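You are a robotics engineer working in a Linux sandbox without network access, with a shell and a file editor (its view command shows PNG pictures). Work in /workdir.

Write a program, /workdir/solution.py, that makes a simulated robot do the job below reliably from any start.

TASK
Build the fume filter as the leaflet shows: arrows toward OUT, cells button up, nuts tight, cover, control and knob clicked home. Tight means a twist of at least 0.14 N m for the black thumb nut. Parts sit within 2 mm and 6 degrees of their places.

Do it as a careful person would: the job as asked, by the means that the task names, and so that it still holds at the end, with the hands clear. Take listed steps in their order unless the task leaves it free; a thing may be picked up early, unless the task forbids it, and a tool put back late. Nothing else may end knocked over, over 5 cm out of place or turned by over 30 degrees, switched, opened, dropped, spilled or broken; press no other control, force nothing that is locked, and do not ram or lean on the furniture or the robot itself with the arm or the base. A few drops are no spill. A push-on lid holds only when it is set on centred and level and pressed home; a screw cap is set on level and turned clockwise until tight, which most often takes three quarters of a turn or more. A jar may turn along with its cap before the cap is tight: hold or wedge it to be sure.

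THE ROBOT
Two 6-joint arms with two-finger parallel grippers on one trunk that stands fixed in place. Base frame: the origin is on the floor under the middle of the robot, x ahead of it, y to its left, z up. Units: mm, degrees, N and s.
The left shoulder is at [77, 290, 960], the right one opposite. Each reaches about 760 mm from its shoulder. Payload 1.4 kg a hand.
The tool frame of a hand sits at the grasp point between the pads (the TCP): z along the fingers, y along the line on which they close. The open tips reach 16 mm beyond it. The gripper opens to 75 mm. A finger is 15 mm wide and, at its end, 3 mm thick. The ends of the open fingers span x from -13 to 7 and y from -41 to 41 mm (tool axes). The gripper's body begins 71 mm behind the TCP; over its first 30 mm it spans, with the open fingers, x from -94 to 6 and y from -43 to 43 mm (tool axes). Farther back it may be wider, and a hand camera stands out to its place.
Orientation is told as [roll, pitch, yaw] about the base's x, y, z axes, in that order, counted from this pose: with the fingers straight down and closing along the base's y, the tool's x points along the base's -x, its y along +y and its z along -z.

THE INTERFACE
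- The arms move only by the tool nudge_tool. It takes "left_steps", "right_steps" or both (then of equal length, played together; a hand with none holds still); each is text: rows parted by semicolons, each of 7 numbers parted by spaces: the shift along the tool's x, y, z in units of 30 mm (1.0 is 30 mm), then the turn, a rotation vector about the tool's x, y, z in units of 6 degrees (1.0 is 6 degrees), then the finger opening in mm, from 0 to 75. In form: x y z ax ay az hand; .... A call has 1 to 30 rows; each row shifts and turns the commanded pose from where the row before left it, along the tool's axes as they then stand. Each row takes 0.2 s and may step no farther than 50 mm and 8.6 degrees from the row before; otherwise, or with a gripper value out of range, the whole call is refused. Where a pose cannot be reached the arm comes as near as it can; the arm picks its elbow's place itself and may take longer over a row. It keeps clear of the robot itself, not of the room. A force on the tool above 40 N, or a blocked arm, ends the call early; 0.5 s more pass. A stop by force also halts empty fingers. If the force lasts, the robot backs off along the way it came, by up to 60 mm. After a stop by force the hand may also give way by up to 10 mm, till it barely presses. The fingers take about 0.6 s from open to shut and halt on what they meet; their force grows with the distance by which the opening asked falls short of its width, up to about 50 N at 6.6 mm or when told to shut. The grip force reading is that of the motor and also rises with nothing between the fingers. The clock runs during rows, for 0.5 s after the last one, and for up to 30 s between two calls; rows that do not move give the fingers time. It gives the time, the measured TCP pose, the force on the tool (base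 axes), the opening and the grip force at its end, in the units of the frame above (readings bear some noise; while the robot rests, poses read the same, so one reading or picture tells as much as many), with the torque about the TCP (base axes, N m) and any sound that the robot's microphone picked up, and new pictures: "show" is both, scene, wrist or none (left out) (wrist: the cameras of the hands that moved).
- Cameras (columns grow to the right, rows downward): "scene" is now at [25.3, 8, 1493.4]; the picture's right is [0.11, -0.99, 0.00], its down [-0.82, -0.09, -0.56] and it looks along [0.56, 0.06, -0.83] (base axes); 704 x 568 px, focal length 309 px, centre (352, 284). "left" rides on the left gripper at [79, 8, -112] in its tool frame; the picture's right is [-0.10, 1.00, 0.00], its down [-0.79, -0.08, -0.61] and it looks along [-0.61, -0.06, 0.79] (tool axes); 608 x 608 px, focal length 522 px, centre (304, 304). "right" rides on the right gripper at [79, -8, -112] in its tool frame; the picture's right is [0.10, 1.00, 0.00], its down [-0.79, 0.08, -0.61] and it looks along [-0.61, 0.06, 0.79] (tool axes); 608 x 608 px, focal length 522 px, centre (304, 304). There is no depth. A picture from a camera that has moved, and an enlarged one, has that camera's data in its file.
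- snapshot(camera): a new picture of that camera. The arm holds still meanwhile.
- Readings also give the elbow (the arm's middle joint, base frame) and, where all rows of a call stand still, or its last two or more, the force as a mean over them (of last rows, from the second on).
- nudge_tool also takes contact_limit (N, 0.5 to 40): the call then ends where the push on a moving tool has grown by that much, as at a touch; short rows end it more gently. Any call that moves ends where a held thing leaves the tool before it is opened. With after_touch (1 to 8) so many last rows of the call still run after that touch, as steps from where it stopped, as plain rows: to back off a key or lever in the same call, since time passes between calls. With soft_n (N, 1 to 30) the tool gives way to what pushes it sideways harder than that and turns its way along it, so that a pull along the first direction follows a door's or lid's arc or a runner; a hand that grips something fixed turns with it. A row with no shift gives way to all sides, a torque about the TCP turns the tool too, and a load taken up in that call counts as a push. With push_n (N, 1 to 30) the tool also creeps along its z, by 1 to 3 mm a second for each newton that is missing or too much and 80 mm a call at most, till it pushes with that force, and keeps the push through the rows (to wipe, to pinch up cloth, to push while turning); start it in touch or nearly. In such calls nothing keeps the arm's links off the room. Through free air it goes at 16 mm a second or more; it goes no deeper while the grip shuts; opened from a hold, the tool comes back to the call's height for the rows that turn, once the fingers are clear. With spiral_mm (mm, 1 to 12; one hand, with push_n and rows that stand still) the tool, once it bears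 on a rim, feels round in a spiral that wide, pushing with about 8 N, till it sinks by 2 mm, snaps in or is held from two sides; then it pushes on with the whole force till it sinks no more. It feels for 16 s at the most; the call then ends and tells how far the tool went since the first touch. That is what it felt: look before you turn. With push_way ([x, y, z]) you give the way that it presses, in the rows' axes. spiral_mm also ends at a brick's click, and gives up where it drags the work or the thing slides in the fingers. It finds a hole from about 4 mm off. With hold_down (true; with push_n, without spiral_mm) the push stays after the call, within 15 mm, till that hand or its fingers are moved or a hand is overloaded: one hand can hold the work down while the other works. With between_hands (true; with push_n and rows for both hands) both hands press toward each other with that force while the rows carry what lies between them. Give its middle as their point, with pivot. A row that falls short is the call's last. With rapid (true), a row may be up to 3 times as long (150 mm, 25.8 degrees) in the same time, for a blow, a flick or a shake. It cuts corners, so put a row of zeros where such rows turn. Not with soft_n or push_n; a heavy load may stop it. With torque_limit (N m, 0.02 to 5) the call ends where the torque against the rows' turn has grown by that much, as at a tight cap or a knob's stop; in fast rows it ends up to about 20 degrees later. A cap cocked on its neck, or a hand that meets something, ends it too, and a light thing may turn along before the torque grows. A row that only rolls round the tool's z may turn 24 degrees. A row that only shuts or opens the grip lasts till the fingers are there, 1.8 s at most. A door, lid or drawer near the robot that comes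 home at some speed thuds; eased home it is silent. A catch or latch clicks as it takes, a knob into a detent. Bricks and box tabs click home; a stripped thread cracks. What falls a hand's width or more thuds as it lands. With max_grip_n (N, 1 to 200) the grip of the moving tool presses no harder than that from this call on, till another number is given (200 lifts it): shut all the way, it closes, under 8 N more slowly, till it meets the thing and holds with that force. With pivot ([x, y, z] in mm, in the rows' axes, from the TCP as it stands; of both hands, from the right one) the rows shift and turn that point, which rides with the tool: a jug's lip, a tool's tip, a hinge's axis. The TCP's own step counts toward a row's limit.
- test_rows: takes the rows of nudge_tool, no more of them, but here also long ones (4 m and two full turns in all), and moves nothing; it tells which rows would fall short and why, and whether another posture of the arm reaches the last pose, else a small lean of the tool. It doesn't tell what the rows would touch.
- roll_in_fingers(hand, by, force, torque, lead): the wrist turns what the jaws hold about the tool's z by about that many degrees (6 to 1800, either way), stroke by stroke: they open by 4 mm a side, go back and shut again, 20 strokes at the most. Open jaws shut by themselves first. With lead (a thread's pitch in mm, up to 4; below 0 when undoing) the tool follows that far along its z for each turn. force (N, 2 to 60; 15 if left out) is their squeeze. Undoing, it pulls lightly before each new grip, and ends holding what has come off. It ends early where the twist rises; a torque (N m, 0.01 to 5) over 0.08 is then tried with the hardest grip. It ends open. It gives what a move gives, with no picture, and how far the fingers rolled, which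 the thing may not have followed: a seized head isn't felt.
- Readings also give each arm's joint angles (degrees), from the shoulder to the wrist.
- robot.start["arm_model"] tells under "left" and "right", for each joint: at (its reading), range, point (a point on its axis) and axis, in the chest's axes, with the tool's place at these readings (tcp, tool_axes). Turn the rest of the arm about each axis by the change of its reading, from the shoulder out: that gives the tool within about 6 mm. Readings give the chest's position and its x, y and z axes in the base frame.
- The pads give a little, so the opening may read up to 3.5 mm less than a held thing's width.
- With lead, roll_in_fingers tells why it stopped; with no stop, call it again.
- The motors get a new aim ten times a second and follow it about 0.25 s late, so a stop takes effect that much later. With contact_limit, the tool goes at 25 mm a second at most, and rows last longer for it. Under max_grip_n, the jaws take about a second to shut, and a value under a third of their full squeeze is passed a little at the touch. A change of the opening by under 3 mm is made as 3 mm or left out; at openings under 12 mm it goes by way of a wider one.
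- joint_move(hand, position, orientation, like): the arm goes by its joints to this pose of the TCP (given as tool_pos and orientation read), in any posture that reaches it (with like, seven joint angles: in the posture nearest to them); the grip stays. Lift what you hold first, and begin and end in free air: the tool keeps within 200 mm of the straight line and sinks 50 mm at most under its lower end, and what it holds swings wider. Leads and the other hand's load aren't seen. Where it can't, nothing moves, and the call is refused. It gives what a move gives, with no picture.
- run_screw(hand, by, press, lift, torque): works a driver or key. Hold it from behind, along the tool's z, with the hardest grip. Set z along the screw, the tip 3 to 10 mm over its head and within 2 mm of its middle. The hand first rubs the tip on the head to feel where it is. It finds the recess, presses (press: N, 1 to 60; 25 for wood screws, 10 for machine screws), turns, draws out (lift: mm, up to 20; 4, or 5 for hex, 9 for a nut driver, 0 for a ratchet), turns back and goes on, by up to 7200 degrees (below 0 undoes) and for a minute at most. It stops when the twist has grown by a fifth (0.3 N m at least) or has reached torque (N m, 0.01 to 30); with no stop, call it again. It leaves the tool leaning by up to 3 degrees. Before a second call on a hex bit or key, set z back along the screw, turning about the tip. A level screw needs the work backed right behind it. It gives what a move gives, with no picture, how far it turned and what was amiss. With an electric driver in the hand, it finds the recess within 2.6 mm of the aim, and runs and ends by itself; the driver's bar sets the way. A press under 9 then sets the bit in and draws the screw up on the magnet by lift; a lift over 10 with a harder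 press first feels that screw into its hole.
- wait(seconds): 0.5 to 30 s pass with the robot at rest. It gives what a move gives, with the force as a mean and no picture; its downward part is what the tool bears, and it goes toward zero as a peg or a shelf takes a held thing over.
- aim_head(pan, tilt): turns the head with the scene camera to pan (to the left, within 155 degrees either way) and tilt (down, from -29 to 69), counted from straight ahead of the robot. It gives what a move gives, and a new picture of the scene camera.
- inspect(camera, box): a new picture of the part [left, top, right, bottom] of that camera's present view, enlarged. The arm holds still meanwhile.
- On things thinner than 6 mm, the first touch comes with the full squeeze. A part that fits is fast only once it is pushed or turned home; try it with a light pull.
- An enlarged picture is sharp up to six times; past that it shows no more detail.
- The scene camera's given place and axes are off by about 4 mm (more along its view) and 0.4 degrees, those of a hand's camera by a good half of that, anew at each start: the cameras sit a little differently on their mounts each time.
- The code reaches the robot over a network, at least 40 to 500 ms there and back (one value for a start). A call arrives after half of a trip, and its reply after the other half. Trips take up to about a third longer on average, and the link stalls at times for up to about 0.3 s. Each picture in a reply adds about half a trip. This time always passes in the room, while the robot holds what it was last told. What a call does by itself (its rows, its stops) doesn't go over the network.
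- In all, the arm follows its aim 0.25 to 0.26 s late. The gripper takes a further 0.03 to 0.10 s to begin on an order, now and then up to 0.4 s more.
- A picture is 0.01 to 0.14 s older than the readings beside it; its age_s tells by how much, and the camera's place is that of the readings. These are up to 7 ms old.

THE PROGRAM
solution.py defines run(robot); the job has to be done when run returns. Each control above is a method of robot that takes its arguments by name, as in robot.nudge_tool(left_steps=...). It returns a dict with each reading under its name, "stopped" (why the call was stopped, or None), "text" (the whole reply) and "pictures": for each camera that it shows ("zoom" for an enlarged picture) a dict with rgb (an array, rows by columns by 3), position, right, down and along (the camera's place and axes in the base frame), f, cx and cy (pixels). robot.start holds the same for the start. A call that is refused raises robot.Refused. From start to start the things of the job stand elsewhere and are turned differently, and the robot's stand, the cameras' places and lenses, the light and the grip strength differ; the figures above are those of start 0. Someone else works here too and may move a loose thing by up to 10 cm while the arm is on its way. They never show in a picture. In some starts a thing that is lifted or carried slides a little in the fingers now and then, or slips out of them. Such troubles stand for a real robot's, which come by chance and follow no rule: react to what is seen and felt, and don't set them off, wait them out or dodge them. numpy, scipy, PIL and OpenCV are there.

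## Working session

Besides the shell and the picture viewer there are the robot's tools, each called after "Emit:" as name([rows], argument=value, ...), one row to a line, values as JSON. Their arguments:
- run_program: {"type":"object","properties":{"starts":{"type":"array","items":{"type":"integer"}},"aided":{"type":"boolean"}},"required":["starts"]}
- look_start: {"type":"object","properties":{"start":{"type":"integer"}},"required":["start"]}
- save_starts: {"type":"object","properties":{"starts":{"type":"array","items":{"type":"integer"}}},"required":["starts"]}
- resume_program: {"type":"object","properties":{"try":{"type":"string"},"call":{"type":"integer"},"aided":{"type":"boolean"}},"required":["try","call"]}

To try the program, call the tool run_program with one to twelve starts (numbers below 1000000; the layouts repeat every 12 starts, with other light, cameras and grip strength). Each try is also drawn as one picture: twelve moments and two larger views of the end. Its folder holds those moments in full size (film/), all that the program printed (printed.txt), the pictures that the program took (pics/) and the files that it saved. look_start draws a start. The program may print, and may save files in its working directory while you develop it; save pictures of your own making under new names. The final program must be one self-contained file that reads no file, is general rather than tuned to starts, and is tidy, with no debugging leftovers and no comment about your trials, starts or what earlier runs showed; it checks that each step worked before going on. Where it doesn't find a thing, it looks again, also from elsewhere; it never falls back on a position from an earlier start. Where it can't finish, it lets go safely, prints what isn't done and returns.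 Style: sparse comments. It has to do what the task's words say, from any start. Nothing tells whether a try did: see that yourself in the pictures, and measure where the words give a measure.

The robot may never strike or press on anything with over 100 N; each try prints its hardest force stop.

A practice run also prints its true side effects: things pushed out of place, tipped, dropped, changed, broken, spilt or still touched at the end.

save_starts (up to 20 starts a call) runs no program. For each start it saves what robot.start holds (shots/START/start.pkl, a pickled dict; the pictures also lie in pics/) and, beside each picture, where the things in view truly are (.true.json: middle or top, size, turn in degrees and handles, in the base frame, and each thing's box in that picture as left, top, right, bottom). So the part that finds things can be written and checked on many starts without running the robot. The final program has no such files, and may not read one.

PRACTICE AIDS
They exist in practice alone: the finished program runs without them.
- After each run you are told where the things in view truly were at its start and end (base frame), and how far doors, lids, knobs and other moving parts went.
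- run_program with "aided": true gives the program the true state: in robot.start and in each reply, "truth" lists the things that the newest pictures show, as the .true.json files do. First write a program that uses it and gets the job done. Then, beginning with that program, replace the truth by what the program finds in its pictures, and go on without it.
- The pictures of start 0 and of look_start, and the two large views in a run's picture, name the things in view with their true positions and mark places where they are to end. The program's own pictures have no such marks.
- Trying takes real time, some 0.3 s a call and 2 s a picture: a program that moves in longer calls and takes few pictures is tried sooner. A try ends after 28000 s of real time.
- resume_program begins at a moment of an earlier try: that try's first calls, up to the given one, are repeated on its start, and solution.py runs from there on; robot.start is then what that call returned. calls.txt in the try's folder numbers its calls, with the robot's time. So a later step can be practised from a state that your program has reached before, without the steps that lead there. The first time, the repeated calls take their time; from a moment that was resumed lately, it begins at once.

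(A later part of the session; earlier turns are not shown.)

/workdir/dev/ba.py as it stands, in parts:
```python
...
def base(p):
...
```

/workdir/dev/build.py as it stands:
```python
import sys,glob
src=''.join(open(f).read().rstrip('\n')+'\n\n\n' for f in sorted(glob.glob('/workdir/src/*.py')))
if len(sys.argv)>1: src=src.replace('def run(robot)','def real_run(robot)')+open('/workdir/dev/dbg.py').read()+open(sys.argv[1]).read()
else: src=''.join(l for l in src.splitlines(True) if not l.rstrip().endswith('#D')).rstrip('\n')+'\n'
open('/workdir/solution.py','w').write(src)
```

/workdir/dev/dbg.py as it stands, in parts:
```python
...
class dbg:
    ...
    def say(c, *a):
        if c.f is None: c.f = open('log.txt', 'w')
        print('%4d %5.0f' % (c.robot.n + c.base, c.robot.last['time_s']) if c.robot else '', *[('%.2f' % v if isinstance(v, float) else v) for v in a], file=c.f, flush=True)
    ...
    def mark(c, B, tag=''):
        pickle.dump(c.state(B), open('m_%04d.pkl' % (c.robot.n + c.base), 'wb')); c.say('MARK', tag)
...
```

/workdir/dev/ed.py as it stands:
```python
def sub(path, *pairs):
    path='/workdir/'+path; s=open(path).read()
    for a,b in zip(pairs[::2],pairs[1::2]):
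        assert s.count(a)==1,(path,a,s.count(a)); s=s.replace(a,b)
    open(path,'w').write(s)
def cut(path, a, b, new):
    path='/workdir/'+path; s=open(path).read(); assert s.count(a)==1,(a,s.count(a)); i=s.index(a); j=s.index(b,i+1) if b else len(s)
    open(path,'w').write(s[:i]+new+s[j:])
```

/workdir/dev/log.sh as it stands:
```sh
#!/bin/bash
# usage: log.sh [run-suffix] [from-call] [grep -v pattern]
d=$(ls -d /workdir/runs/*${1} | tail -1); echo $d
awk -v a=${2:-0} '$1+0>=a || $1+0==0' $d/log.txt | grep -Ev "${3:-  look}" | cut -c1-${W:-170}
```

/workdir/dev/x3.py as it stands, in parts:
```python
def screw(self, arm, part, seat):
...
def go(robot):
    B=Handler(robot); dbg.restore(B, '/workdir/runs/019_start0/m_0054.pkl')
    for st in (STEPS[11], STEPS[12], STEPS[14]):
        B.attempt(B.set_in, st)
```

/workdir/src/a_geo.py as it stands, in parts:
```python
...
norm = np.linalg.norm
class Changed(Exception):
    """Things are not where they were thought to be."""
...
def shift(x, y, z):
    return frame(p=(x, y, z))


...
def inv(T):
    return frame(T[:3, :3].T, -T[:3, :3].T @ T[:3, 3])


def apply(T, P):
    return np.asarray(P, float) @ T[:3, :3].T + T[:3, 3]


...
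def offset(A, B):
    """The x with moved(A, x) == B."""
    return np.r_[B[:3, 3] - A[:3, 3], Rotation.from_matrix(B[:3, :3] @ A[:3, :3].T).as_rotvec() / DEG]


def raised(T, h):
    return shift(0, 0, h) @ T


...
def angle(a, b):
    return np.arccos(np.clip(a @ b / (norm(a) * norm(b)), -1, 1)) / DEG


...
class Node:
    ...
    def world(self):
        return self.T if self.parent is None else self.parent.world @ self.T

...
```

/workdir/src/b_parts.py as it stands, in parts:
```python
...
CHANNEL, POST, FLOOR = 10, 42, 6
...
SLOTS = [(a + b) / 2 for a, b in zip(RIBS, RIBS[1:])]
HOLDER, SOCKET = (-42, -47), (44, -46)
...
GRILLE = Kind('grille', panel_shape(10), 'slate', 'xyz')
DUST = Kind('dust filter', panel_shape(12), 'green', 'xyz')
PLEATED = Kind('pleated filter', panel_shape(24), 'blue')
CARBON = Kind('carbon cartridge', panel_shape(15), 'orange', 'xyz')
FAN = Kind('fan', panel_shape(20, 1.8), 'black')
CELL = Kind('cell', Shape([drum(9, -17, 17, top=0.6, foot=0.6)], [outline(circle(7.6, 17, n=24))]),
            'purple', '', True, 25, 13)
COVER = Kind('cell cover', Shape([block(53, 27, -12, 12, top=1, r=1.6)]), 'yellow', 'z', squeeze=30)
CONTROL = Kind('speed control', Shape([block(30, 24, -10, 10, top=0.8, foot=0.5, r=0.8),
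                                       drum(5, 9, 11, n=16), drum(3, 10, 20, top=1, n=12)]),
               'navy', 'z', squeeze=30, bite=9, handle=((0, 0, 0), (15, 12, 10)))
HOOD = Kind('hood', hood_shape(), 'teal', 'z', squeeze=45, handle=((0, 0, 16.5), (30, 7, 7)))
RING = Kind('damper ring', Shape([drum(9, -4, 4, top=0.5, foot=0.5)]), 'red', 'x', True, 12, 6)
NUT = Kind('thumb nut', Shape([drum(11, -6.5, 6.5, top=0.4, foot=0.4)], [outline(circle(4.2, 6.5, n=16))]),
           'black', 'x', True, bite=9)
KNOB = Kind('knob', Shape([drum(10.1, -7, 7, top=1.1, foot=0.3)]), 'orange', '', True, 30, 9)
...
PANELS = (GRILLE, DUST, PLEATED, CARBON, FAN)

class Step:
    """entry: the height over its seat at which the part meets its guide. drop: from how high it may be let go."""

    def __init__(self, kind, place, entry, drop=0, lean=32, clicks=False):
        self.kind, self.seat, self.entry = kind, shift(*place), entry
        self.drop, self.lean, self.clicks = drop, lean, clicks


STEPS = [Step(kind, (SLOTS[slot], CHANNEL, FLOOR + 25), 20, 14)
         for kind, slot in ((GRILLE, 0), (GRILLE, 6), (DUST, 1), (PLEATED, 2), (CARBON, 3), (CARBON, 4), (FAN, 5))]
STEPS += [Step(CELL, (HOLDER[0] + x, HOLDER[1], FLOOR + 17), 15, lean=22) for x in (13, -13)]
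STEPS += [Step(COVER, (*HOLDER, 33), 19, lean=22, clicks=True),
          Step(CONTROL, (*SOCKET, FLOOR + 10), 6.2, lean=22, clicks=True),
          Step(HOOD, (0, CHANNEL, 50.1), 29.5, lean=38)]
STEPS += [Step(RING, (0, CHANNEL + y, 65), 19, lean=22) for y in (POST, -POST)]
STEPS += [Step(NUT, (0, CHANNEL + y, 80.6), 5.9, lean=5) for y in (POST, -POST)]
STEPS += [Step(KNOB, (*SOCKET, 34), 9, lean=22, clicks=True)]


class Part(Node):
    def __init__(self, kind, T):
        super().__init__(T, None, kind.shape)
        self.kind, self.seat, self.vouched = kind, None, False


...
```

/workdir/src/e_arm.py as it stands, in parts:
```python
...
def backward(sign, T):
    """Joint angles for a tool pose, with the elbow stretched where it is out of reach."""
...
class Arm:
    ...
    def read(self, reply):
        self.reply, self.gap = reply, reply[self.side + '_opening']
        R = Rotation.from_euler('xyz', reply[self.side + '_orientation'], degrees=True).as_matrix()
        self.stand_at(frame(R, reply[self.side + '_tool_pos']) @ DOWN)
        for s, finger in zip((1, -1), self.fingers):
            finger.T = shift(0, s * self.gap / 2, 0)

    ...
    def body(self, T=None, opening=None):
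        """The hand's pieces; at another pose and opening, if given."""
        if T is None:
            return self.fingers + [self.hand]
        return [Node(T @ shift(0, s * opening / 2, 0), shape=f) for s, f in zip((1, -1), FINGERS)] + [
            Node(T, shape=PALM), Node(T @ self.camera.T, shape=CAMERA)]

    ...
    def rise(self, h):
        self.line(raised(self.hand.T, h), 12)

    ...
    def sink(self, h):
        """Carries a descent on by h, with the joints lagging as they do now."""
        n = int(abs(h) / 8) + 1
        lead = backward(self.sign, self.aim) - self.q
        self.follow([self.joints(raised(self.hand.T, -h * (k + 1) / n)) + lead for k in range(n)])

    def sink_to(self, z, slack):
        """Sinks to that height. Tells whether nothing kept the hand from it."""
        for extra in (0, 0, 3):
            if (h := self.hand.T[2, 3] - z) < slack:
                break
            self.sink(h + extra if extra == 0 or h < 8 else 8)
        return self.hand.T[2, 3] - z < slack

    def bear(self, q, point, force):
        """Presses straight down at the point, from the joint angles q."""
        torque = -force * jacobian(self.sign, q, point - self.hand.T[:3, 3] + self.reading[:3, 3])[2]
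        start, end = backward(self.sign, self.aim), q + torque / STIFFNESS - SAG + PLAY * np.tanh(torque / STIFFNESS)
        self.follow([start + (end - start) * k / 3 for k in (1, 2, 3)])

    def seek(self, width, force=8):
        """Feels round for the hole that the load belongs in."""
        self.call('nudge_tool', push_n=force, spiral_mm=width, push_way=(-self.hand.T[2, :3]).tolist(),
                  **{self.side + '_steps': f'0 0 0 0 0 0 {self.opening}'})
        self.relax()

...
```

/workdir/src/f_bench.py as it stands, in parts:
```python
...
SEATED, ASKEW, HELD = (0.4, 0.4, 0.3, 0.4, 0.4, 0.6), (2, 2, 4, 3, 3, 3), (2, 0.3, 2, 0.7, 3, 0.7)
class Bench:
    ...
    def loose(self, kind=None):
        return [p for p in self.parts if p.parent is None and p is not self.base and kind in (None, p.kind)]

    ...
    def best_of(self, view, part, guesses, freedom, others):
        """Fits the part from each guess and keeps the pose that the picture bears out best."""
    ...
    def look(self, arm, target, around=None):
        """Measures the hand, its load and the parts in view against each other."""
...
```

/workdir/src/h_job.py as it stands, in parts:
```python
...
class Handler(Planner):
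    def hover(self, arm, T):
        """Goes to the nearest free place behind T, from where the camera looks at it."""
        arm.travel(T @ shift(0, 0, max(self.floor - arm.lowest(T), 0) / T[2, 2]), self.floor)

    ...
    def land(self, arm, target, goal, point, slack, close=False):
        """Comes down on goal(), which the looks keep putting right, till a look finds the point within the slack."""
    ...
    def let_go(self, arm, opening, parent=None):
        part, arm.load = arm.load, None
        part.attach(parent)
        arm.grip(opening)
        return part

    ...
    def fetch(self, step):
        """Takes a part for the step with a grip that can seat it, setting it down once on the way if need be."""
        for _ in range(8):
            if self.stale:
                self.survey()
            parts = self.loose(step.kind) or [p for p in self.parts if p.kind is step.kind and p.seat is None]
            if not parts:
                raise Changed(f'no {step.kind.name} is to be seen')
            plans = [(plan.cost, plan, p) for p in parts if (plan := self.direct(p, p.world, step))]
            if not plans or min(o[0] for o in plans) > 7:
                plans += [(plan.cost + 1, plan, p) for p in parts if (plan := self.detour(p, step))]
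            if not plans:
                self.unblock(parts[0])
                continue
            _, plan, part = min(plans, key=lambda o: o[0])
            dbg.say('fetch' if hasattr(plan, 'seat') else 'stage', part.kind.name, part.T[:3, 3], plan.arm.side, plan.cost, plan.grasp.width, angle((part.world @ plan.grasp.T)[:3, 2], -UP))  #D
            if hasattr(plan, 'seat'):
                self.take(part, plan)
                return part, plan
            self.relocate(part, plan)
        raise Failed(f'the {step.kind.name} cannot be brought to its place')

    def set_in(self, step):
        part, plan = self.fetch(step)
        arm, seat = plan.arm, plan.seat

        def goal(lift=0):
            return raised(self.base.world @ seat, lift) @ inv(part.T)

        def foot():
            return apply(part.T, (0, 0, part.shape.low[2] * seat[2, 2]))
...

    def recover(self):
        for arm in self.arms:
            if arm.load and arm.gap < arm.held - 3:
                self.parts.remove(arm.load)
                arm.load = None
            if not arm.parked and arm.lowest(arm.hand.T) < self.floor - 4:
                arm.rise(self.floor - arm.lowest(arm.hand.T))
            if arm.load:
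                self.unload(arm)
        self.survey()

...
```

```bash
cd /workdir && W=200 dev/log.sh 028_start0 0 "  look|MARK" | head -70; python -c "
import cv2,numpy as np
ims=[cv2.resize(cv2.imread('runs/028_start0/l_%04d.jpg'%k),(500,500)) for k in (110,111,117)]
cv2.imwrite('/tmp/m.jpg',np.hstack(ims))"; ls runs/028_start0 | head -80 | tr '\n' ' '
```

```text
/workdir/runs/028_start0
  54   100 fetch hood [ 634.5 -227.3  758.3] right 7.18 60.00 29.65
  65   122   settle [-1.1 -1.6  0.2] 0.96 [-0.2 -0.5  0.9 -0.5 -0.1 -0.2] [ 8. 59. 57. 36. 94. 12.]
  66   122  landed [-0.7 -0.4  0.2 -0.  -0.1  0. ] 0.33
  67   124  take hood [ 1.1 -0.2  1.7 -0.1 -0.2  0. ]
  69   127  gap 58.90 60.00 50.20
  77   142   settle [-0.1 -2.2 -0.8] 2.44 [-0.3 -0.1  0.3 -0.2 -0.2 -0.4] [ 38.  40.  78.  58. 114.  83.]
  80   148   settle [-1.8  1.2  0.6] 2.38 [ 0.3 -0.1  0.1  0.2  0.   0.4] [ 38.  40.  77.  59. 114.  84.]
  83   153   settle [ 0.3 -1.  -0.7] 1.20 [-0.1  0.3 -0.4  0.4  0.1  0.2] [ 38.  41.  77.  59. 114.  83.]
  85   153  landed [-0.4 -1.   0.3  0.  -0.1 -0.5] 1.21
  88   159   settle [-0.2  1.4  0.2] 1.56 [ 0.1  0.1 -0.2  0.1 -0.1  0.2] [ 38.  41.  77.  59. 114.  83.]
  91   165   settle [-1.1  0.2  0.4] 1.25 [ 0.1 -0.2  0.3 -0.1 -0.1 -0.2] [ 38.  40.  77.  58. 114.  83.]
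  94   171   settle [-0.5 -0.6 -0.8] 0.94 [-0.1 -0.2  0.5 -0.3 -0.1  0.2] [ 38.  40.  77.  58. 114.  83.]
  96   171  landed [-1.5 -0.8 -1.   0.2 -0.  -0.6] 1.78
  99   177   settle [-0.4 -0.5  0.4] 0.74 [-0.1 -0.3  0.4 -0.2 -0.1 -0. ] [ 38.  40.  77.  58. 114.  83.]
 101   177  landed [-1.1 -0.6  0.1  0.2 -0.  -0. ] 1.25
 104   182    entry [ 0.4 -0.8 22.9  0.  -0.1  0.2] [-0.1  2.2  0.9 -1.9 -0.4 -0.2] [0.35, 1.47, 7.46]
 107   186    down [ 1.7 -0.1 19.3 -0.  -1.6  0.7] [-0.4  7.1  4.1 -8.7 -1.4  0.2] [-4.88, -0.35, 26.63]
 108   188    press 5 [ 0.4 -0.1 22.2 -0.1 -1.7  1. ] [-0.1  3.   1.4  0.5 -1.5  0.1] [-1.77, -1.69, 8.57]
 111   190    seen [ 0.5 -0.3 23.4 -0.6 -2.1  1.3] [-0.  -0.1  0.1 -0.2 -0.  -0.1] [-1.51, -1.42, -0.09]
 117   196 CHANGED the base is not where it was
 124   204   base? 0 0.28 [ 0.7 -2.2 -0.   0.  -0.   0.5]
 124   204   base? 0 0.41 [ 3.6 -4.5 -0.  -0.  -0.  -0.5]
 124   204 survey level 734.82 missing [] real 82
 124   204 fetch hood [ 0.  10.  50.1] right 0.98 14.00 10.00
 127   214 CHANGED the hood is not where it was
 134   221   base? 0 0.41 [ 0. -0.  0. -0. -0. -0.]
 134   221   base? 0 0.41 [ 0. -0.  0. -0. -0. -0.]
 134   221 survey level 734.82 missing [] real 97
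 134   221 fetch hood [ 0.  10.  50.1] right 0.98 14.00 10.01
 137   232 CHANGED the hood is not where it was
 144   239   base? 0 0.41 [ 0. -0.  0. -0. -0. -0.]
 144   239   base? 0 0.41 [ 0. -0.  0. -0. -0. -0.]
 144   239 survey level 734.82 missing [] real 113
 144   239 fetch hood [ 0.  10.  50.1] right 0.98 14.00 10.03
 147   250 CHANGED the hood is not where it was
 154   257   base? 0 0.41 [ 0. -0.  0. -0. -0.  0.]
 154   257   base? 0 0.41 [ 0. -0.  0. -0. -0.  0.]
 154   257 survey level 734.82 missing [] real 127
 154   257 fetch hood [ 0.  10.  50.1] right 0.98 14.00 10.04
 157   267 CHANGED the hood is not where it was
 164   274   base? 0 0.41 [ 0. -0. -0. -0. -0. -0.]
 164   274   base? 0 0.41 [ 0. -0. -0. -0. -0. -0.]
 164   274 survey level 734.82 missing [] real 142
 164   274 fetch hood [ 0.  10.  50.1] right 0.98 14.00 10.05
 167   285 CHANGED the hood is not where it was
 174   292   base? 0 0.41 [ 0. -0. -0. -0. -0. -0.]
 174   292   base? 0 0.41 [ 0. -0. -0. -0. -0. -0.]
 174   292 survey level 734.82 missing [] real 157
 174   292 fetch hood [ 0.  10.  50.1] right 0.98 14.00 10.06
 177   303 CHANGED the hood is not where it was
 184   310   base? 0 0.41 [ 0. -0.  0. -0. -0. -0.]
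 184   310   base? 0 0.41 [ 0. -0.  0. -0. -0. -0.]
 184   310 survey level 734.82 missing [] real 173
 184   310 fetch hood [ 0.  10.  50.1] right 0.98 14.00 10.07
 187   321 CHANGED the hood is not where it was
 194   328   base? 0 0.41 [ 0. -0. -0. -0. -0. -0.]
 194   328   base? 0 0.41 [ 0. -0. -0. -0. -0. -0.]
 194   328 survey level 734.82 missing [] real 188
 194   328 Traceback (most recent call last):
  File "solution.py", line 1577, in run
    try: go(robot)
         ~~^^^^^^^
  File "solution.py", line 1606, in go
    B.attempt(B.set_in, st)
    ~~~~~~~~~^^^^^^^^^^^^^^
  File "solution.py", line 1487, in attempt
    raise Failed('too many tries')
<run_path>.Failed: too many tries

calls.pkl calls.txt film film.png l_0059.jpg l_0062.jpg l_0066.jpg l_0073.jpg l_0084.jpg l_0085.jpg l_0095.jpg l_0096.jpg l_0100.jpg l_0101.jpg l_0110.jpg l_0111.jpg l_0117.jpg l_0127.jpg l_0137.jpg l_0147.jpg l_0157.jpg l_0167.jpg l_0177.jpg l_0187.jpg log.txt m_0101.pkl pics printed.txt s_0124.jpg s_0134.jpg s_0144.jpg s_0154.jpg s_0164.jpg s_0174.jpg s_0184.jpg s_0194.jpg solution.py 
```

View /tmp/m.jpg

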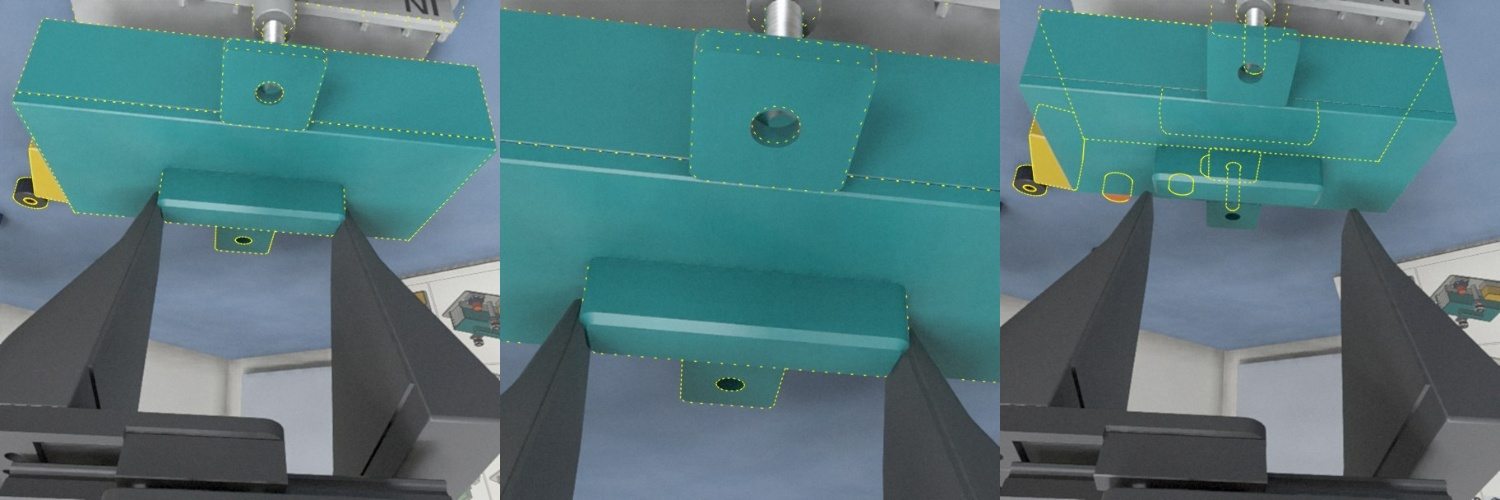

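```bash
cd /workdir
python - <<'E'
exec(open('dev/ed.py').read())
cut('src/e_arm.py','    def sink_to(self, z, slack):','    def bear(','''    def sink_to(self, z, slack):
        """Sinks to that height, pressing only lightly on what is in the way. Tells whether it got there."""
        short = 0
        while (h := self.hand.T[2, 3] - z) > slack and short < 7:
            step = min(h + min(short, 3), 14)
            self.sink(step)
            short += max(self.hand.T[2, 3] - z - h + step, 0.3)
        return h <= slack

''')
cut('src/h_job.py','    def set_in(self, step):','    def recover(self):','''    def insert(self, arm, part, step, plan):
        """One try at bringing the held part down into its seat. Tells whether it is there."""
        def goal(lift=0):
            return raised(self.base.world @ plan.seat, lift) @ inv(part.T)

        def foot():
            return apply(part.T, (0, 0, part.shape.low[2] * plan.seat[2, 2]))

        def height():
            return arm.hand.T[2, 3] - goal(plan.lift)[2, 3]

        def rep(t): dbg.say('   ' + t, offset(self.base.world @ plan.seat, part.world), backward(arm.sign, arm.aim) - arm.q, arm.reply.get(arm.side + '_mean force'))  #D
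        self.hover(arm, goal())
        self.look(arm, part)
        self.land(arm, part, lambda: goal(step.entry + 4), foot, (1.4, 0.7) if part.kind in PANELS else (0.9, 0.9), True)
        dbg.mark(self, 'lined')  #D
        arm.sounds, stalled = '', np.inf
        while not arm.sink_to(goal(plan.lift)[2, 3], 1) and step.grip + 1.5 < height() < stalled - 2:
            stalled = height()
            rep('stall')  #D
            arm.seek(3)
            rep('seek')  #D
        rep('down')  #D
        if height() > step.grip + 2.5:
            return False
        if plan.lift:
            if height() < -2:
                arm.rise(-height())
            return True
        start = arm.hand.T
        for force in range(5, 31 if step.grip else 6, 5):
            arm.bear(arm.q, part.world[:3, 3], force)
            rep(f'press {force}')  #D
            if 'snap' in arm.sounds or norm(offset(start, arm.hand.T)[:2]) > 4:
                break
        arm.bear(arm.q, part.world[:3, 3], 0)
        self.look(arm, part, part.world[:3, 3])
        rep('seen')  #D
        return self.is_home(part, plan.seat) and ('snap' in arm.sounds or not step.clicks)

    def is_home(self, part, seat):
        T = inv(self.base.world) @ part.world
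        return norm(T[:3, 3] - seat[:3, 3]) < 1.8 and angle(T[:3, 2], seat[:3, 2]) < 5

    def set_in(self, step):
        part, plan = self.fetch(step)
        arm, seat = plan.arm, plan.seat
        if not any(self.insert(arm, part, step, plan) for _ in range(3)):
            raise Changed(f'the {part.kind.name} does not go in')
        if step.kind is NUT:
            self.screw(arm, part, seat)
        self.let_go(arm, plan.grasp.width + 6, self.base)
        released, part.T = part.T, seat
        self.hover(arm, arm.hand.T)
        view = self.look(arm, self.base)
        guesses = [part.T, released] + [raised(seat, h) for h in np.arange(4, plan.lift, 4)]
        self.best_of(view, part, guesses, ASKEW, self.parts + arm.body())
        dbg.seat(self, part, seat)  #D
        if not self.is_home(part, seat):
            raise Changed(f'the {part.kind.name} is not home')
        part.seat = seat

''')
sub('src/h_job.py',"parts = self.loose(step.kind) or [p for p in self.parts if p.kind is step.kind and p.seat is None]",
"""parts = [p for p in self.parts if p.kind is step.kind and p.parent and p.seat is None]
            parts = parts or self.loose(step.kind)""")
cut('src/b_parts.py','class Step:','class Part(','''class Step:
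    """Heights over the seat. entry: where the part meets its guide. grip: from where it has to be pressed.
    drop: from where it may be let go."""

    def __init__(self, kind, place, entry, grip=0, drop=0, lean=22, clicks=False):
        self.kind, self.seat, self.entry = kind, shift(*place), entry
        self.grip, self.drop, self.lean, self.clicks = grip, drop, lean, clicks


STEPS = [Step(kind, (SLOTS[slot], CHANNEL, FLOOR + 25), 20, drop=14, lean=32)
         for kind, slot in ((GRILLE, 0), (GRILLE, 6), (DUST, 1), (PLEATED, 2), (CARBON, 3), (CARBON, 4), (FAN, 5))]
STEPS += [Step(CELL, (HOLDER[0] + x, HOLDER[1], FLOOR + 17), 15) for x in (13, -13)]
STEPS += [Step(COVER, (*HOLDER, 33), 19, 3, clicks=True),
          Step(CONTROL, (*SOCKET, FLOOR + 10), 6.2, 2.5, clicks=True),
          Step(HOOD, (0, CHANNEL, 50.1), 29.5, lean=38)]
STEPS += [Step(RING, (0, CHANNEL + y, 65), 19) for y in (POST, -POST)]
STEPS += [Step(NUT, (0, CHANNEL + y, 80.6), 5.9, lean=5) for y in (POST, -POST)]
STEPS += [Step(KNOB, (*SOCKET, 34), 9, 4, clicks=True)]


''')
E
W=200 dev/log.sh 027_start0 0 "  look|MARK|settle|landed| take| gap|fetch" | head -90
```

```text
/workdir/runs/027_start0
  89   174    entry [-0.1 -0.3  6.8  0.   0.4 -0. ] [-0.3  1.1  0.6 -0.4 -0.6 -0.6] [-0.74, -0.39, 1.69]
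  90   175    down [-0.3 -0.1 -0.5  0.2  0.6 -0. ] [-0.3  0.8  1.1 -0.8 -0.6 -0.6] [-1.88, 1.07, 2.31]
  91   176    press 5 [-0.2  0.2 -1.7  0.4  0.5 -0. ] [-0.1  2.4  1.4 -0.9  1.3 -0.1] [-0.93, 0.65, 7.75]
  94   178    seen [ 0.3  0.3 -0.6  0.2 -0.6  0.1] [-0.1  0.   0.  -0.1  0.1 -0. ] [2.14, -1.41, 1.81]
  99   185 SEAT cell [-29. -47.  23.] [ 0.3 -0.6 -0.1 -0.2 -0.2  0.2] true [-28.2 -47.9  24. ] yaw 123.00 tilt 0 [746.0, 781.0] real 52
 194   408 CHANGED the hand does not come to its place
 215   445   base? 0 0.68 [-0.2  0.1 -0.1 -0.1 -0.1 -0. ]
 215   445 survey level 734.82 missing [] real 215
 367   801    entry [-0.3  0.2 -0.1 -0.3  0.3 -0. ] [ 0.6  0.1  1.6 -0.2 -0.4  0.2] [0.07, -0.09, 3.22]
 367   801    down [-0.3  0.2 -0.1 -0.3  0.3 -0. ] [ 0.6  0.1  1.6 -0.2 -0.4  0.2] [0.07, -0.09, 3.22]
 368   802    press 5 [ 0.5  2.  -1.7 -0.   0.3  0.2] [ 0.2  2.2  1.6 -1.3  1.5 -0.1] [-6.6, 2.69, 8.59]
 371   804    seen [ 0.9 -0.  -0.  -0.6  0.8  0.1] [ 0.1 -0.3  0.6 -0.3  0.2  0. ] [-3.31, 0.6, 1.26]
 376   811 SEAT cell [-55. -47.  23.] [ 0.4  0.4 -0.3 -1.2 -2.6 -0.2] true [-55.1 -46.9  24. ] yaw 103.00 tilt 0 [746.0, 781.0] real 427
 406   868    entry [-0.1 -0.7  9.7 -0.2  0.3 -0.1] [-0.1  1.1  0.7 -0.7 -0.4 -0.6] [-0.55, -0.93, 1.46]
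 407   870    down [ 0.2 -0.4  0.8 -0.1  0.3 -0.1] [-0.1  1.1  0.7 -0.8 -0.3 -0.6] [-0.02, 0.12, 3.01]
 408   872    press 5 [ 0.2 -0.5 -0.4 -0.2  0.3 -0.1] [-0.   2.4  1.6  0.1  0.3 -0.1] [-0.56, -0.26, 7.93]
 409   873    press 10 [-0.2 -0.9 -1.8 -0.4  0.3 -0.2] [-0.   4.3  2.4  0.3  0.6 -0.2] [0.89, 0.45, 13.81]
 410   875    > nudge_tool heard: snap
 410   875    press 15 [-0.8 -0.5 -3.8 -0.5  0.3 -0.1] [-0.1  5.9  3.2  0.6  0.9 -0.3] [1.47, 1.29, 18.64]
 411   876    press 20 [-1.6 -0.6 -5.2 -0.7  0.3  0. ] [-0.1  7.5  4.3  0.3  1.1 -0.3] [-0.18, 0.1, 23.08]
 412   878    press 25 [-3.1 -2.5 -8.3 -1.   0.7  0. ] [ 0.   9.1  4.9  0.3  1.4 -0.3] [-1.54, -1.01, 27.62]
 413   880    press 30 [ -4.8  -3.1 -12.6  -1.5   1.1   0.1] [-0.1 10.3  6.2 -0.5  1.5 -0.5] [-0.07, 0.48, 31.86]
 416   881    seen [ 0.8  0.6 -0.9 -0.7  0.  -0.1] [ 0.2  1.   0.5 -0.2  0.1 -0. ] [0.37, 0.14, 4.88]
 421   888 SEAT cell cover [-42. -47.  33.] [-0.3  0.1 -0.4  1.5 -1.3  0.5] true [-41.6 -47.4  33. ] yaw 181.00 tilt 0 [761.0, 785.0] real 485
 459   967    entry [ 0.7  1.4  0.9  0.4 -0.1  0.4] [-0.4  1.2  0.2 -0.4 -0.6 -0.4] [-0.22, 0.4, 1.91]
 459   967    down [ 0.7  1.4  0.9  0.4 -0.1  0.4] [-0.4  1.2  0.2 -0.4 -0.6 -0.4] [-0.22, 0.4, 1.91]
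 460   968    press 5 [-0.5  1.  -1.2  0.3 -0.1  0.6] [-0.1  2.1  1.1  2.6  0.5 -0. ] [1.22, 1.03, 6.91]
 461   970    > nudge_tool heard: snap
 461   970    press 10 [-0.3  0.9 -3.2  0.3 -0.4  0.5] [-0.1  3.6  2.2  4.5  0.8 -0.3] [1.17, 2.11, 12.8]
 462   972    press 15 [-1.5  0.1 -4.6  0.1 -0.2  0.6] [-0.   5.   3.3  5.3  1.4 -0.2] [0.44, 0.56, 18.15]
 463   973    press 20 [-3.4 -2.8 -6.7 -0.3  0.2  0.6] [ 0.1  6.3  4.   6.6  1.8 -0.2] [0.59, 1.31, 24.0]
 466   975    seen [ 0.4  0.3 -0.5 -1.8  2.   0.5] [ 0.1  0.2  0.6  0.4  0.1 -0.2] [1.53, 2.41, 2.79]
 471   982 SEAT speed control [ 44. -46.  16.] [ 1.2 -0.   0.7 -0.5 -1.4 -0.4] real 552
 504  1037    entry [-0.1 -0.3 13.8 -0.   0.2 -0. ] [-0.2  0.9  0.7 -0.9 -0.6 -0.6] [-0.47, -0.22, 1.39]
 505  1038    down [ 0.2 -0.5  0.9  0.1  0.1 -0. ] [-0.1  1.1  0.6 -0.8 -0.6 -0.4] [0.03, 0.81, 2.72]
 506  1040    press 5 [-0.8 -0.3 -0.7  0.   0.2  0.1] [-0.1  2.4  1.3  0.7 -1.4 -0.1] [3.16, 3.87, 8.35]
 509  1042    seen [-0.4 -0.7  0.2 -0.7 -1.  -0.2] [-0.1 -0.1  0.  -0.1 -0.1 -0.2] [0.03, 0.55, 1.42]
 514  1050 SEAT hood [ 0.  10.  50.1] [ 0.9  0.2  0.1  0.4  0.1 -0.2] true [ 1.4  8.5 50. ] yaw -1.00 tilt 0 [767.0, 814.0] real 601
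 539  1097    entry [ 1.3 -0.1 12.6  0.1 -0.5 -0. ] [-0.1  1.7 -0.2 -0.  -0.6 -0.7] [-0.32, 0.47, 1.81]
 542  1101    down [ 1.  -0.1  0.8  0.  -0.3  0.2] [-0.1  2.1  0.6 -1.3 -0.6 -0.4] [-0.56, 0.51, 5.98]
 543  1103    press 5 [ 0.2 -0.1  0.6 -0.  -0.2  0.3] [-0.   2.5  1.4  0.1 -0.4 -0. ] [2.16, 2.1, 9.2]
 546  1104    seen [-0.7  0.7  1.1 -0.9 -0.9  0.2] [-0.1 -0.1  0.  -0.   0.  -0.1] [-0.19, 0.43, 1.56]
 551  1111 SEAT damper ring [ 0.  52.  63.6] [ 0.1 -0.5  1.   0.4  0.7  0. ] true [ 0.  50.9 65. ] yaw -30.00 tilt 0 [801.0, 809.0] real 650
 569  1144    entry [-0.   1.  13.7  0.6 -0.5  0.1] [-0.1  1.4  0.3 -0.3 -0.6 -0.5] [-0.5, -0.01, 2.11]
 570  1145    down [-0.8  0.6  0.4  0.3 -0.3  0.2] [-0.1  1.4  0.5 -0.7 -0.6 -0.5] [-0.08, -0.16, 3.12]
 571  1147    press 5 [-1.1  0.7 -0.1  0.2 -0.3  0.2] [-0.1  2.3  1.6 -0.1  0.1 -0.2] [0.74, 0.91, 6.93]
 574  1148    seen [-0.7 -0.2  1.3  0.2 -0.4  0.2] [ 0.  -0.2  0.3 -0.2 -0.  -0. ] [-0.81, -0.92, 1.32]
 579  1154 SEAT damper ring [  0.  -32.   63.6] [ 0.7  0.   1.8  0.5 -0.5 -0.1] true [  0.  -32.5  65. ] yaw 87.00 tilt 0 [801.0, 809.0] real 684
 603  1198    entry [-0.7  0.5  4.2  0.4 -0.1 -0.1] [-0.2  3.2  1.  -2.8 -0.5 -0.9] [-1.02, 0.45, 10.72]
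 606  1201    down [-0.5  0.3  3.1  0.4 -0.2 -0. ] [-0.2  4.7  1.7 -5.  -0.6 -0.8] [-0.97, 1.99, 17.73]
 607  1203    > nudge_tool heard: snap
 607  1203    press 5 [-2.   0.1 -2.7  0.7 -0.2  0.1] [-0.1  2.1  0.1  0.6 -1.1  0. ] [0.91, 1.02, 5.35]
 608  1205    press 10 [-2.   0.5 -3.8  0.8 -0.2  0.1] [-0.   3.6  2.2 -1.5 -2.2 -0. ] [1.2, 2.28, 13.78]
 609  1206    press 15 [-2.6  0.9 -4.7  1.  -0.3  0.1] [-0.1  5.3  2.5 -1.7 -3.1 -0. ] [1.05, 1.89, 18.58]
 610  1208    press 20 [-3.4  0.7 -7.6  1.1 -0.4  0.1] [-0.1  6.4  3.1 -1.9 -4.  -0.1] [1.09, 1.39, 22.78]
 611  1210    press 25 [ -4.8  -0.8 -11.9   1.   -0.2   0.2] [ 0.   7.5  3.8 -2.5 -4.8 -0. ] [0.21, 0.74, 26.97]
 614  1211    seen [-1.   2.7 -4.1  0.5 -1.2  0.3] [ 0.1  0.1  0.8 -0.3 -0.4 -0. ] [0.54, 1.49, 3.95]
 619  1218 SEAT knob [ 44.  -46.   34.5] [-0.   0.3  0.6  0.9  0.9 -0.1] real 750
 651  1277    entry [ 0.7 -0.6  5.5  0.2 -0.   0.1] [ 0.1  1.9  0.2 -0.4 -0.3 -0.4] [0.44, -0.43, 2.2]
 654  1281    down [ 1.1 -0.8  4.1  0.3 -0.5  0.2] [ 0.   3.4  1.2 -2.5 -0.5 -0.3] [3.59, 3.48, 12.39]
 655  1282    press 5 [ 0.7 -0.5  4.5  0.5 -0.6  0.2] [ 0.   2.7  1.1 -0.9 -1.3  0. ] [3.98, 3.02, 9.64]
 658  1284    seen [ 0.4 -1.   5.6  1.1 -0.3 -0.7] [ 0.  -0.3  0.5 -0.2 -0.2 -0.1] [4.76, 3.34, 2.51]
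 659  1316    > roll_in_fingers fingers rolled: 163.0 | strokes: 5 | stopped: the arm has no room for the strokes
 659  1316    roll [  -2.    -0.6   -7.2    0.8   -4.3 -175.2] [0. 0. 0. 0. 0. 0.] None
 659  1316 [ 23.   44.5  80.   55.1  88.6 109.4] 21.40
 660  1316 SEAT thumb nut [ 0.  52.  74.1] [   1.8   -2.5   -7.2    3.     2.7 -175.3] true [-0.6 51.7 81. ] yaw -11.00 tilt 0 [814.0, 827.0] real 852
 661  1378    > roll_in_fingers fingers rolled: 2.0 | strokes: 2
 661  1378    roll [  8.9  -2.4  -7.2  -3.1   3.1 175.9] [ 0.5  0.9 -1.8  2.7  0.1 -8.4] [0.93, -0.33, 2.41]
 661  1378 [ 22.5  43.6  81.8  52.4  88.4 117.8] 74.50
 662  1378 SEAT thumb nut [ 0.  52.  74.1] [ -4.6   6.5  -7.4  -0.4  -3.4 175.8] true [ 0.3 51.7 81. ] yaw -12.00 tilt 0 [814.0, 827.0] real 948
 663  1417    > roll_in_fingers fingers rolled: 3.0 | strokes: 3 | stopped: the arm has no room for the strokes
 663  1417    roll [   0.7    3.4   -7.4   -1.5   -3.6 -174.9] [0. 0. 0. 0. 0. 0.] None
 663  1417 [ 22.9  46.8  76.1  58.   87.6 109.1] 21.10
 664  1417 SEAT thumb nut [ 0.  52.  74.1] [  -2.6   -3.4   -7.8    4.     0.5 -174.9] true [ 0.5 52.3 81. ] yaw -9.00 tilt 0 [814.0, 827.0] real 1025
 665  1480    > roll_in_fingers fingers rolled: 3.0 | strokes: 3
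 665  1480    roll [  9.2  -3.8  -6.6  -2.6   3.7 176.2] [ 0.5  2.8 -4.8  4.6 -1.  -8.3] [1.61, 0.31, 0.56]
 665  1480 [ 22.4  44.   80.9  53.4  88.6 117.3] 75.00
 666  1480 SEAT thumb nut [ 0.  52.  74.1] [ -3.6   7.9  -7.   -1.1  -3.5 176.2] true [ 0.7 51.6 81. ] yaw -10.00 tilt 0 [814.0, 827.0] real 1118
 672  1488 SEAT thumb nut [ 0.  52.  74.1] [ 0.4  0.6  4.8  1.3 -0.1  0.1] true [-0.7 51.6 81. ] yaw -10.00 tilt 0 [814.0, 827.0] real 1124
 707  1547    entry [-1.2  0.1  5.4  0.2  0.2  0.3] [-0.2  1.7  0.2 -0.7 -0.3 -0.5] [-1.3, -0.37, 3.46]
 710  1551    down [-1.   0.1  4.2  0.2  0.1  0.2] [-0.2  2.8  2.2 -3.7 -0.4 -0.5] [3.24, 4.16, 12.61]
 711  1552    press 5 [-2.1  1.   4.4  0.2  0.2  0.4] [-0.1  2.5  1.4 -1.7 -0.8 -0.1] [-0.54, -0.1, 8.91]
 714  1554    seen [-0.1 -0.   5.8  0.2  0.1  0.6] [-0.  -0.2  0.4 -0.3 -0.1 -0.1] [-2.02, -2.0, -0.29]
 715  1615    > roll_in_fingers fingers rolled: 151.0 | strokes: 4
 715  1615    roll [  -5.2    5.4   -5.7   -3.6    0.2 -159. ] [   8.3   10.3  -21.8    9.     1.6 -151.3] [2.25, 1.92, 1.64]
 715  1615 [ 32.1  41.1  85.9  54.8  85.9 117.1] 74.80
 716  1615 SEAT thumb nut [  0.  -32.   74.1] [  -0.    -9.    -5.5    2.8   -3.4 -159. ] true [  0.  -32.5  81. ] yaw 222.00 tilt 0 [814.0, 827.0] real 1260
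 717  1644    > roll_in_fingers fingers rolled: 3.0 | strokes: 3 | stopped: the arm has no room for the strokes
 717  1644    roll [  -3.6   17.   -10.2   -3.3    0.5 -157.9] [0. 0. 0. 0. 0. 0.] None
```

```bash
cd /workdir && python - <<'E'
exec(open('dev/ed.py').read())
sub('src/h_job.py',"if height() > step.grip + 2.5:","if height() > step.grip + 3.5:")
sub('src/b_parts.py',"19, 3, clicks","19, 2, clicks","6.2, 2.5, clicks","6.2, 1.5, clicks")
E
python dev/build.py dev/x3.py
```

```text
(no output)
```

Emit:
resume_program(try="019_start0", call=54, aided=true)

```text
start 0: the program ran to its end; ended at 1675 s after 816 calls; force stops 0; side effects: none; picture: runs/029_start0/film.png
truly, at the start (base frame, mm): filter base middle [560.0, -7.0, 780.0], turned -68.0 degrees; filter grille middle [443.0, 383.0, 765.0], turned -81.0 degrees; dust filter middle [397.0, 202.0, 765.0], turned -67.0 degrees; pleated filter middle [569.0, 238.0, 765.0], turned -84.0 degrees; carbon cartridge middle [483.0, 264.0, 765.0], turned -98.0 degrees; carbon cartridge middle [561.0, 144.0, 765.0], turned -89.0 degrees; filter fan middle [566.0, 301.0, 765.0], turned -94.0 degrees; filter grille middle [691.0, 122.0, 765.0], turned -123.0 degrees; filter hood middle [627.0, -223.0, 764.0], turned -95.0 degrees; damper ring middle [512.0, -137.0, 744.0], turned -92.0 degrees; battery cell middle [508.0, 199.0, 758.0], turned -125.0 degrees; damper ring middle [515.0, -175.0, 744.0], turned -91.0 degrees; battery cell middle [376.0, 69.0, 758.0], turned -62.0 degrees; black thumb nut middle [442.0, -256.0, 747.0], turned -81.0 degrees; black thumb nut middle [557.0, -337.0, 747.0], turned -113.0 degrees; cell cover middle [431.0, -197.0, 752.0], turned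 -59.0 degrees
truly, at the end (base frame, mm): filter base middle [433.0, -55.0, 780.0], turned -139.0 degrees; filter grille middle [443.0, 383.0, 765.0], turned -81.0 degrees; dust filter middle [397.0, 202.0, 765.0], turned -67.0 degrees; pleated filter middle [569.0, 238.0, 765.0], turned -84.0 degrees; carbon cartridge middle [483.0, 264.0, 765.0], turned -98.0 degrees; carbon cartridge middle [561.0, 144.0, 765.0], turned -89.0 degrees; filter fan middle [566.0, 301.0, 765.0], turned -94.0 degrees; filter grille middle [691.0, 122.0, 765.0], turned -123.0 degrees; filter hood middle [439.0, -63.0, 790.0], turned -139.0 degrees; damper ring middle [512.0, -137.0, 744.0], turned -92.0 degrees; battery cell middle [508.0, 199.0, 758.0], turned -125.0 degrees; damper ring middle [468.0, -95.0, 805.0], turned -125.0 degrees; battery cell middle [376.0, 69.0, 758.0], turned -62.0 degrees; black thumb nut middle [467.0, -95.0, 815.0], turned 56.0 degrees; black thumb nut middle [496.0, -285.0, 747.0], turned 61.0 degrees; cell cover middle [431.0, -197.0, 752.0], turned -59.0 degrees
t call last):
  File "solution.py", line 1597, in run
    try: go(robot)
         ~~^^^^^^^
  File "solution.py", line 1626, in go
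    B.attempt(B.set_in, st)
    ~~~~~~~~~^^^^^^^^^^^^^^
  File "solution.py", line 1507, in attempt
    raise Failed('too many tries')
<run_path>.Failed: too many tries
```

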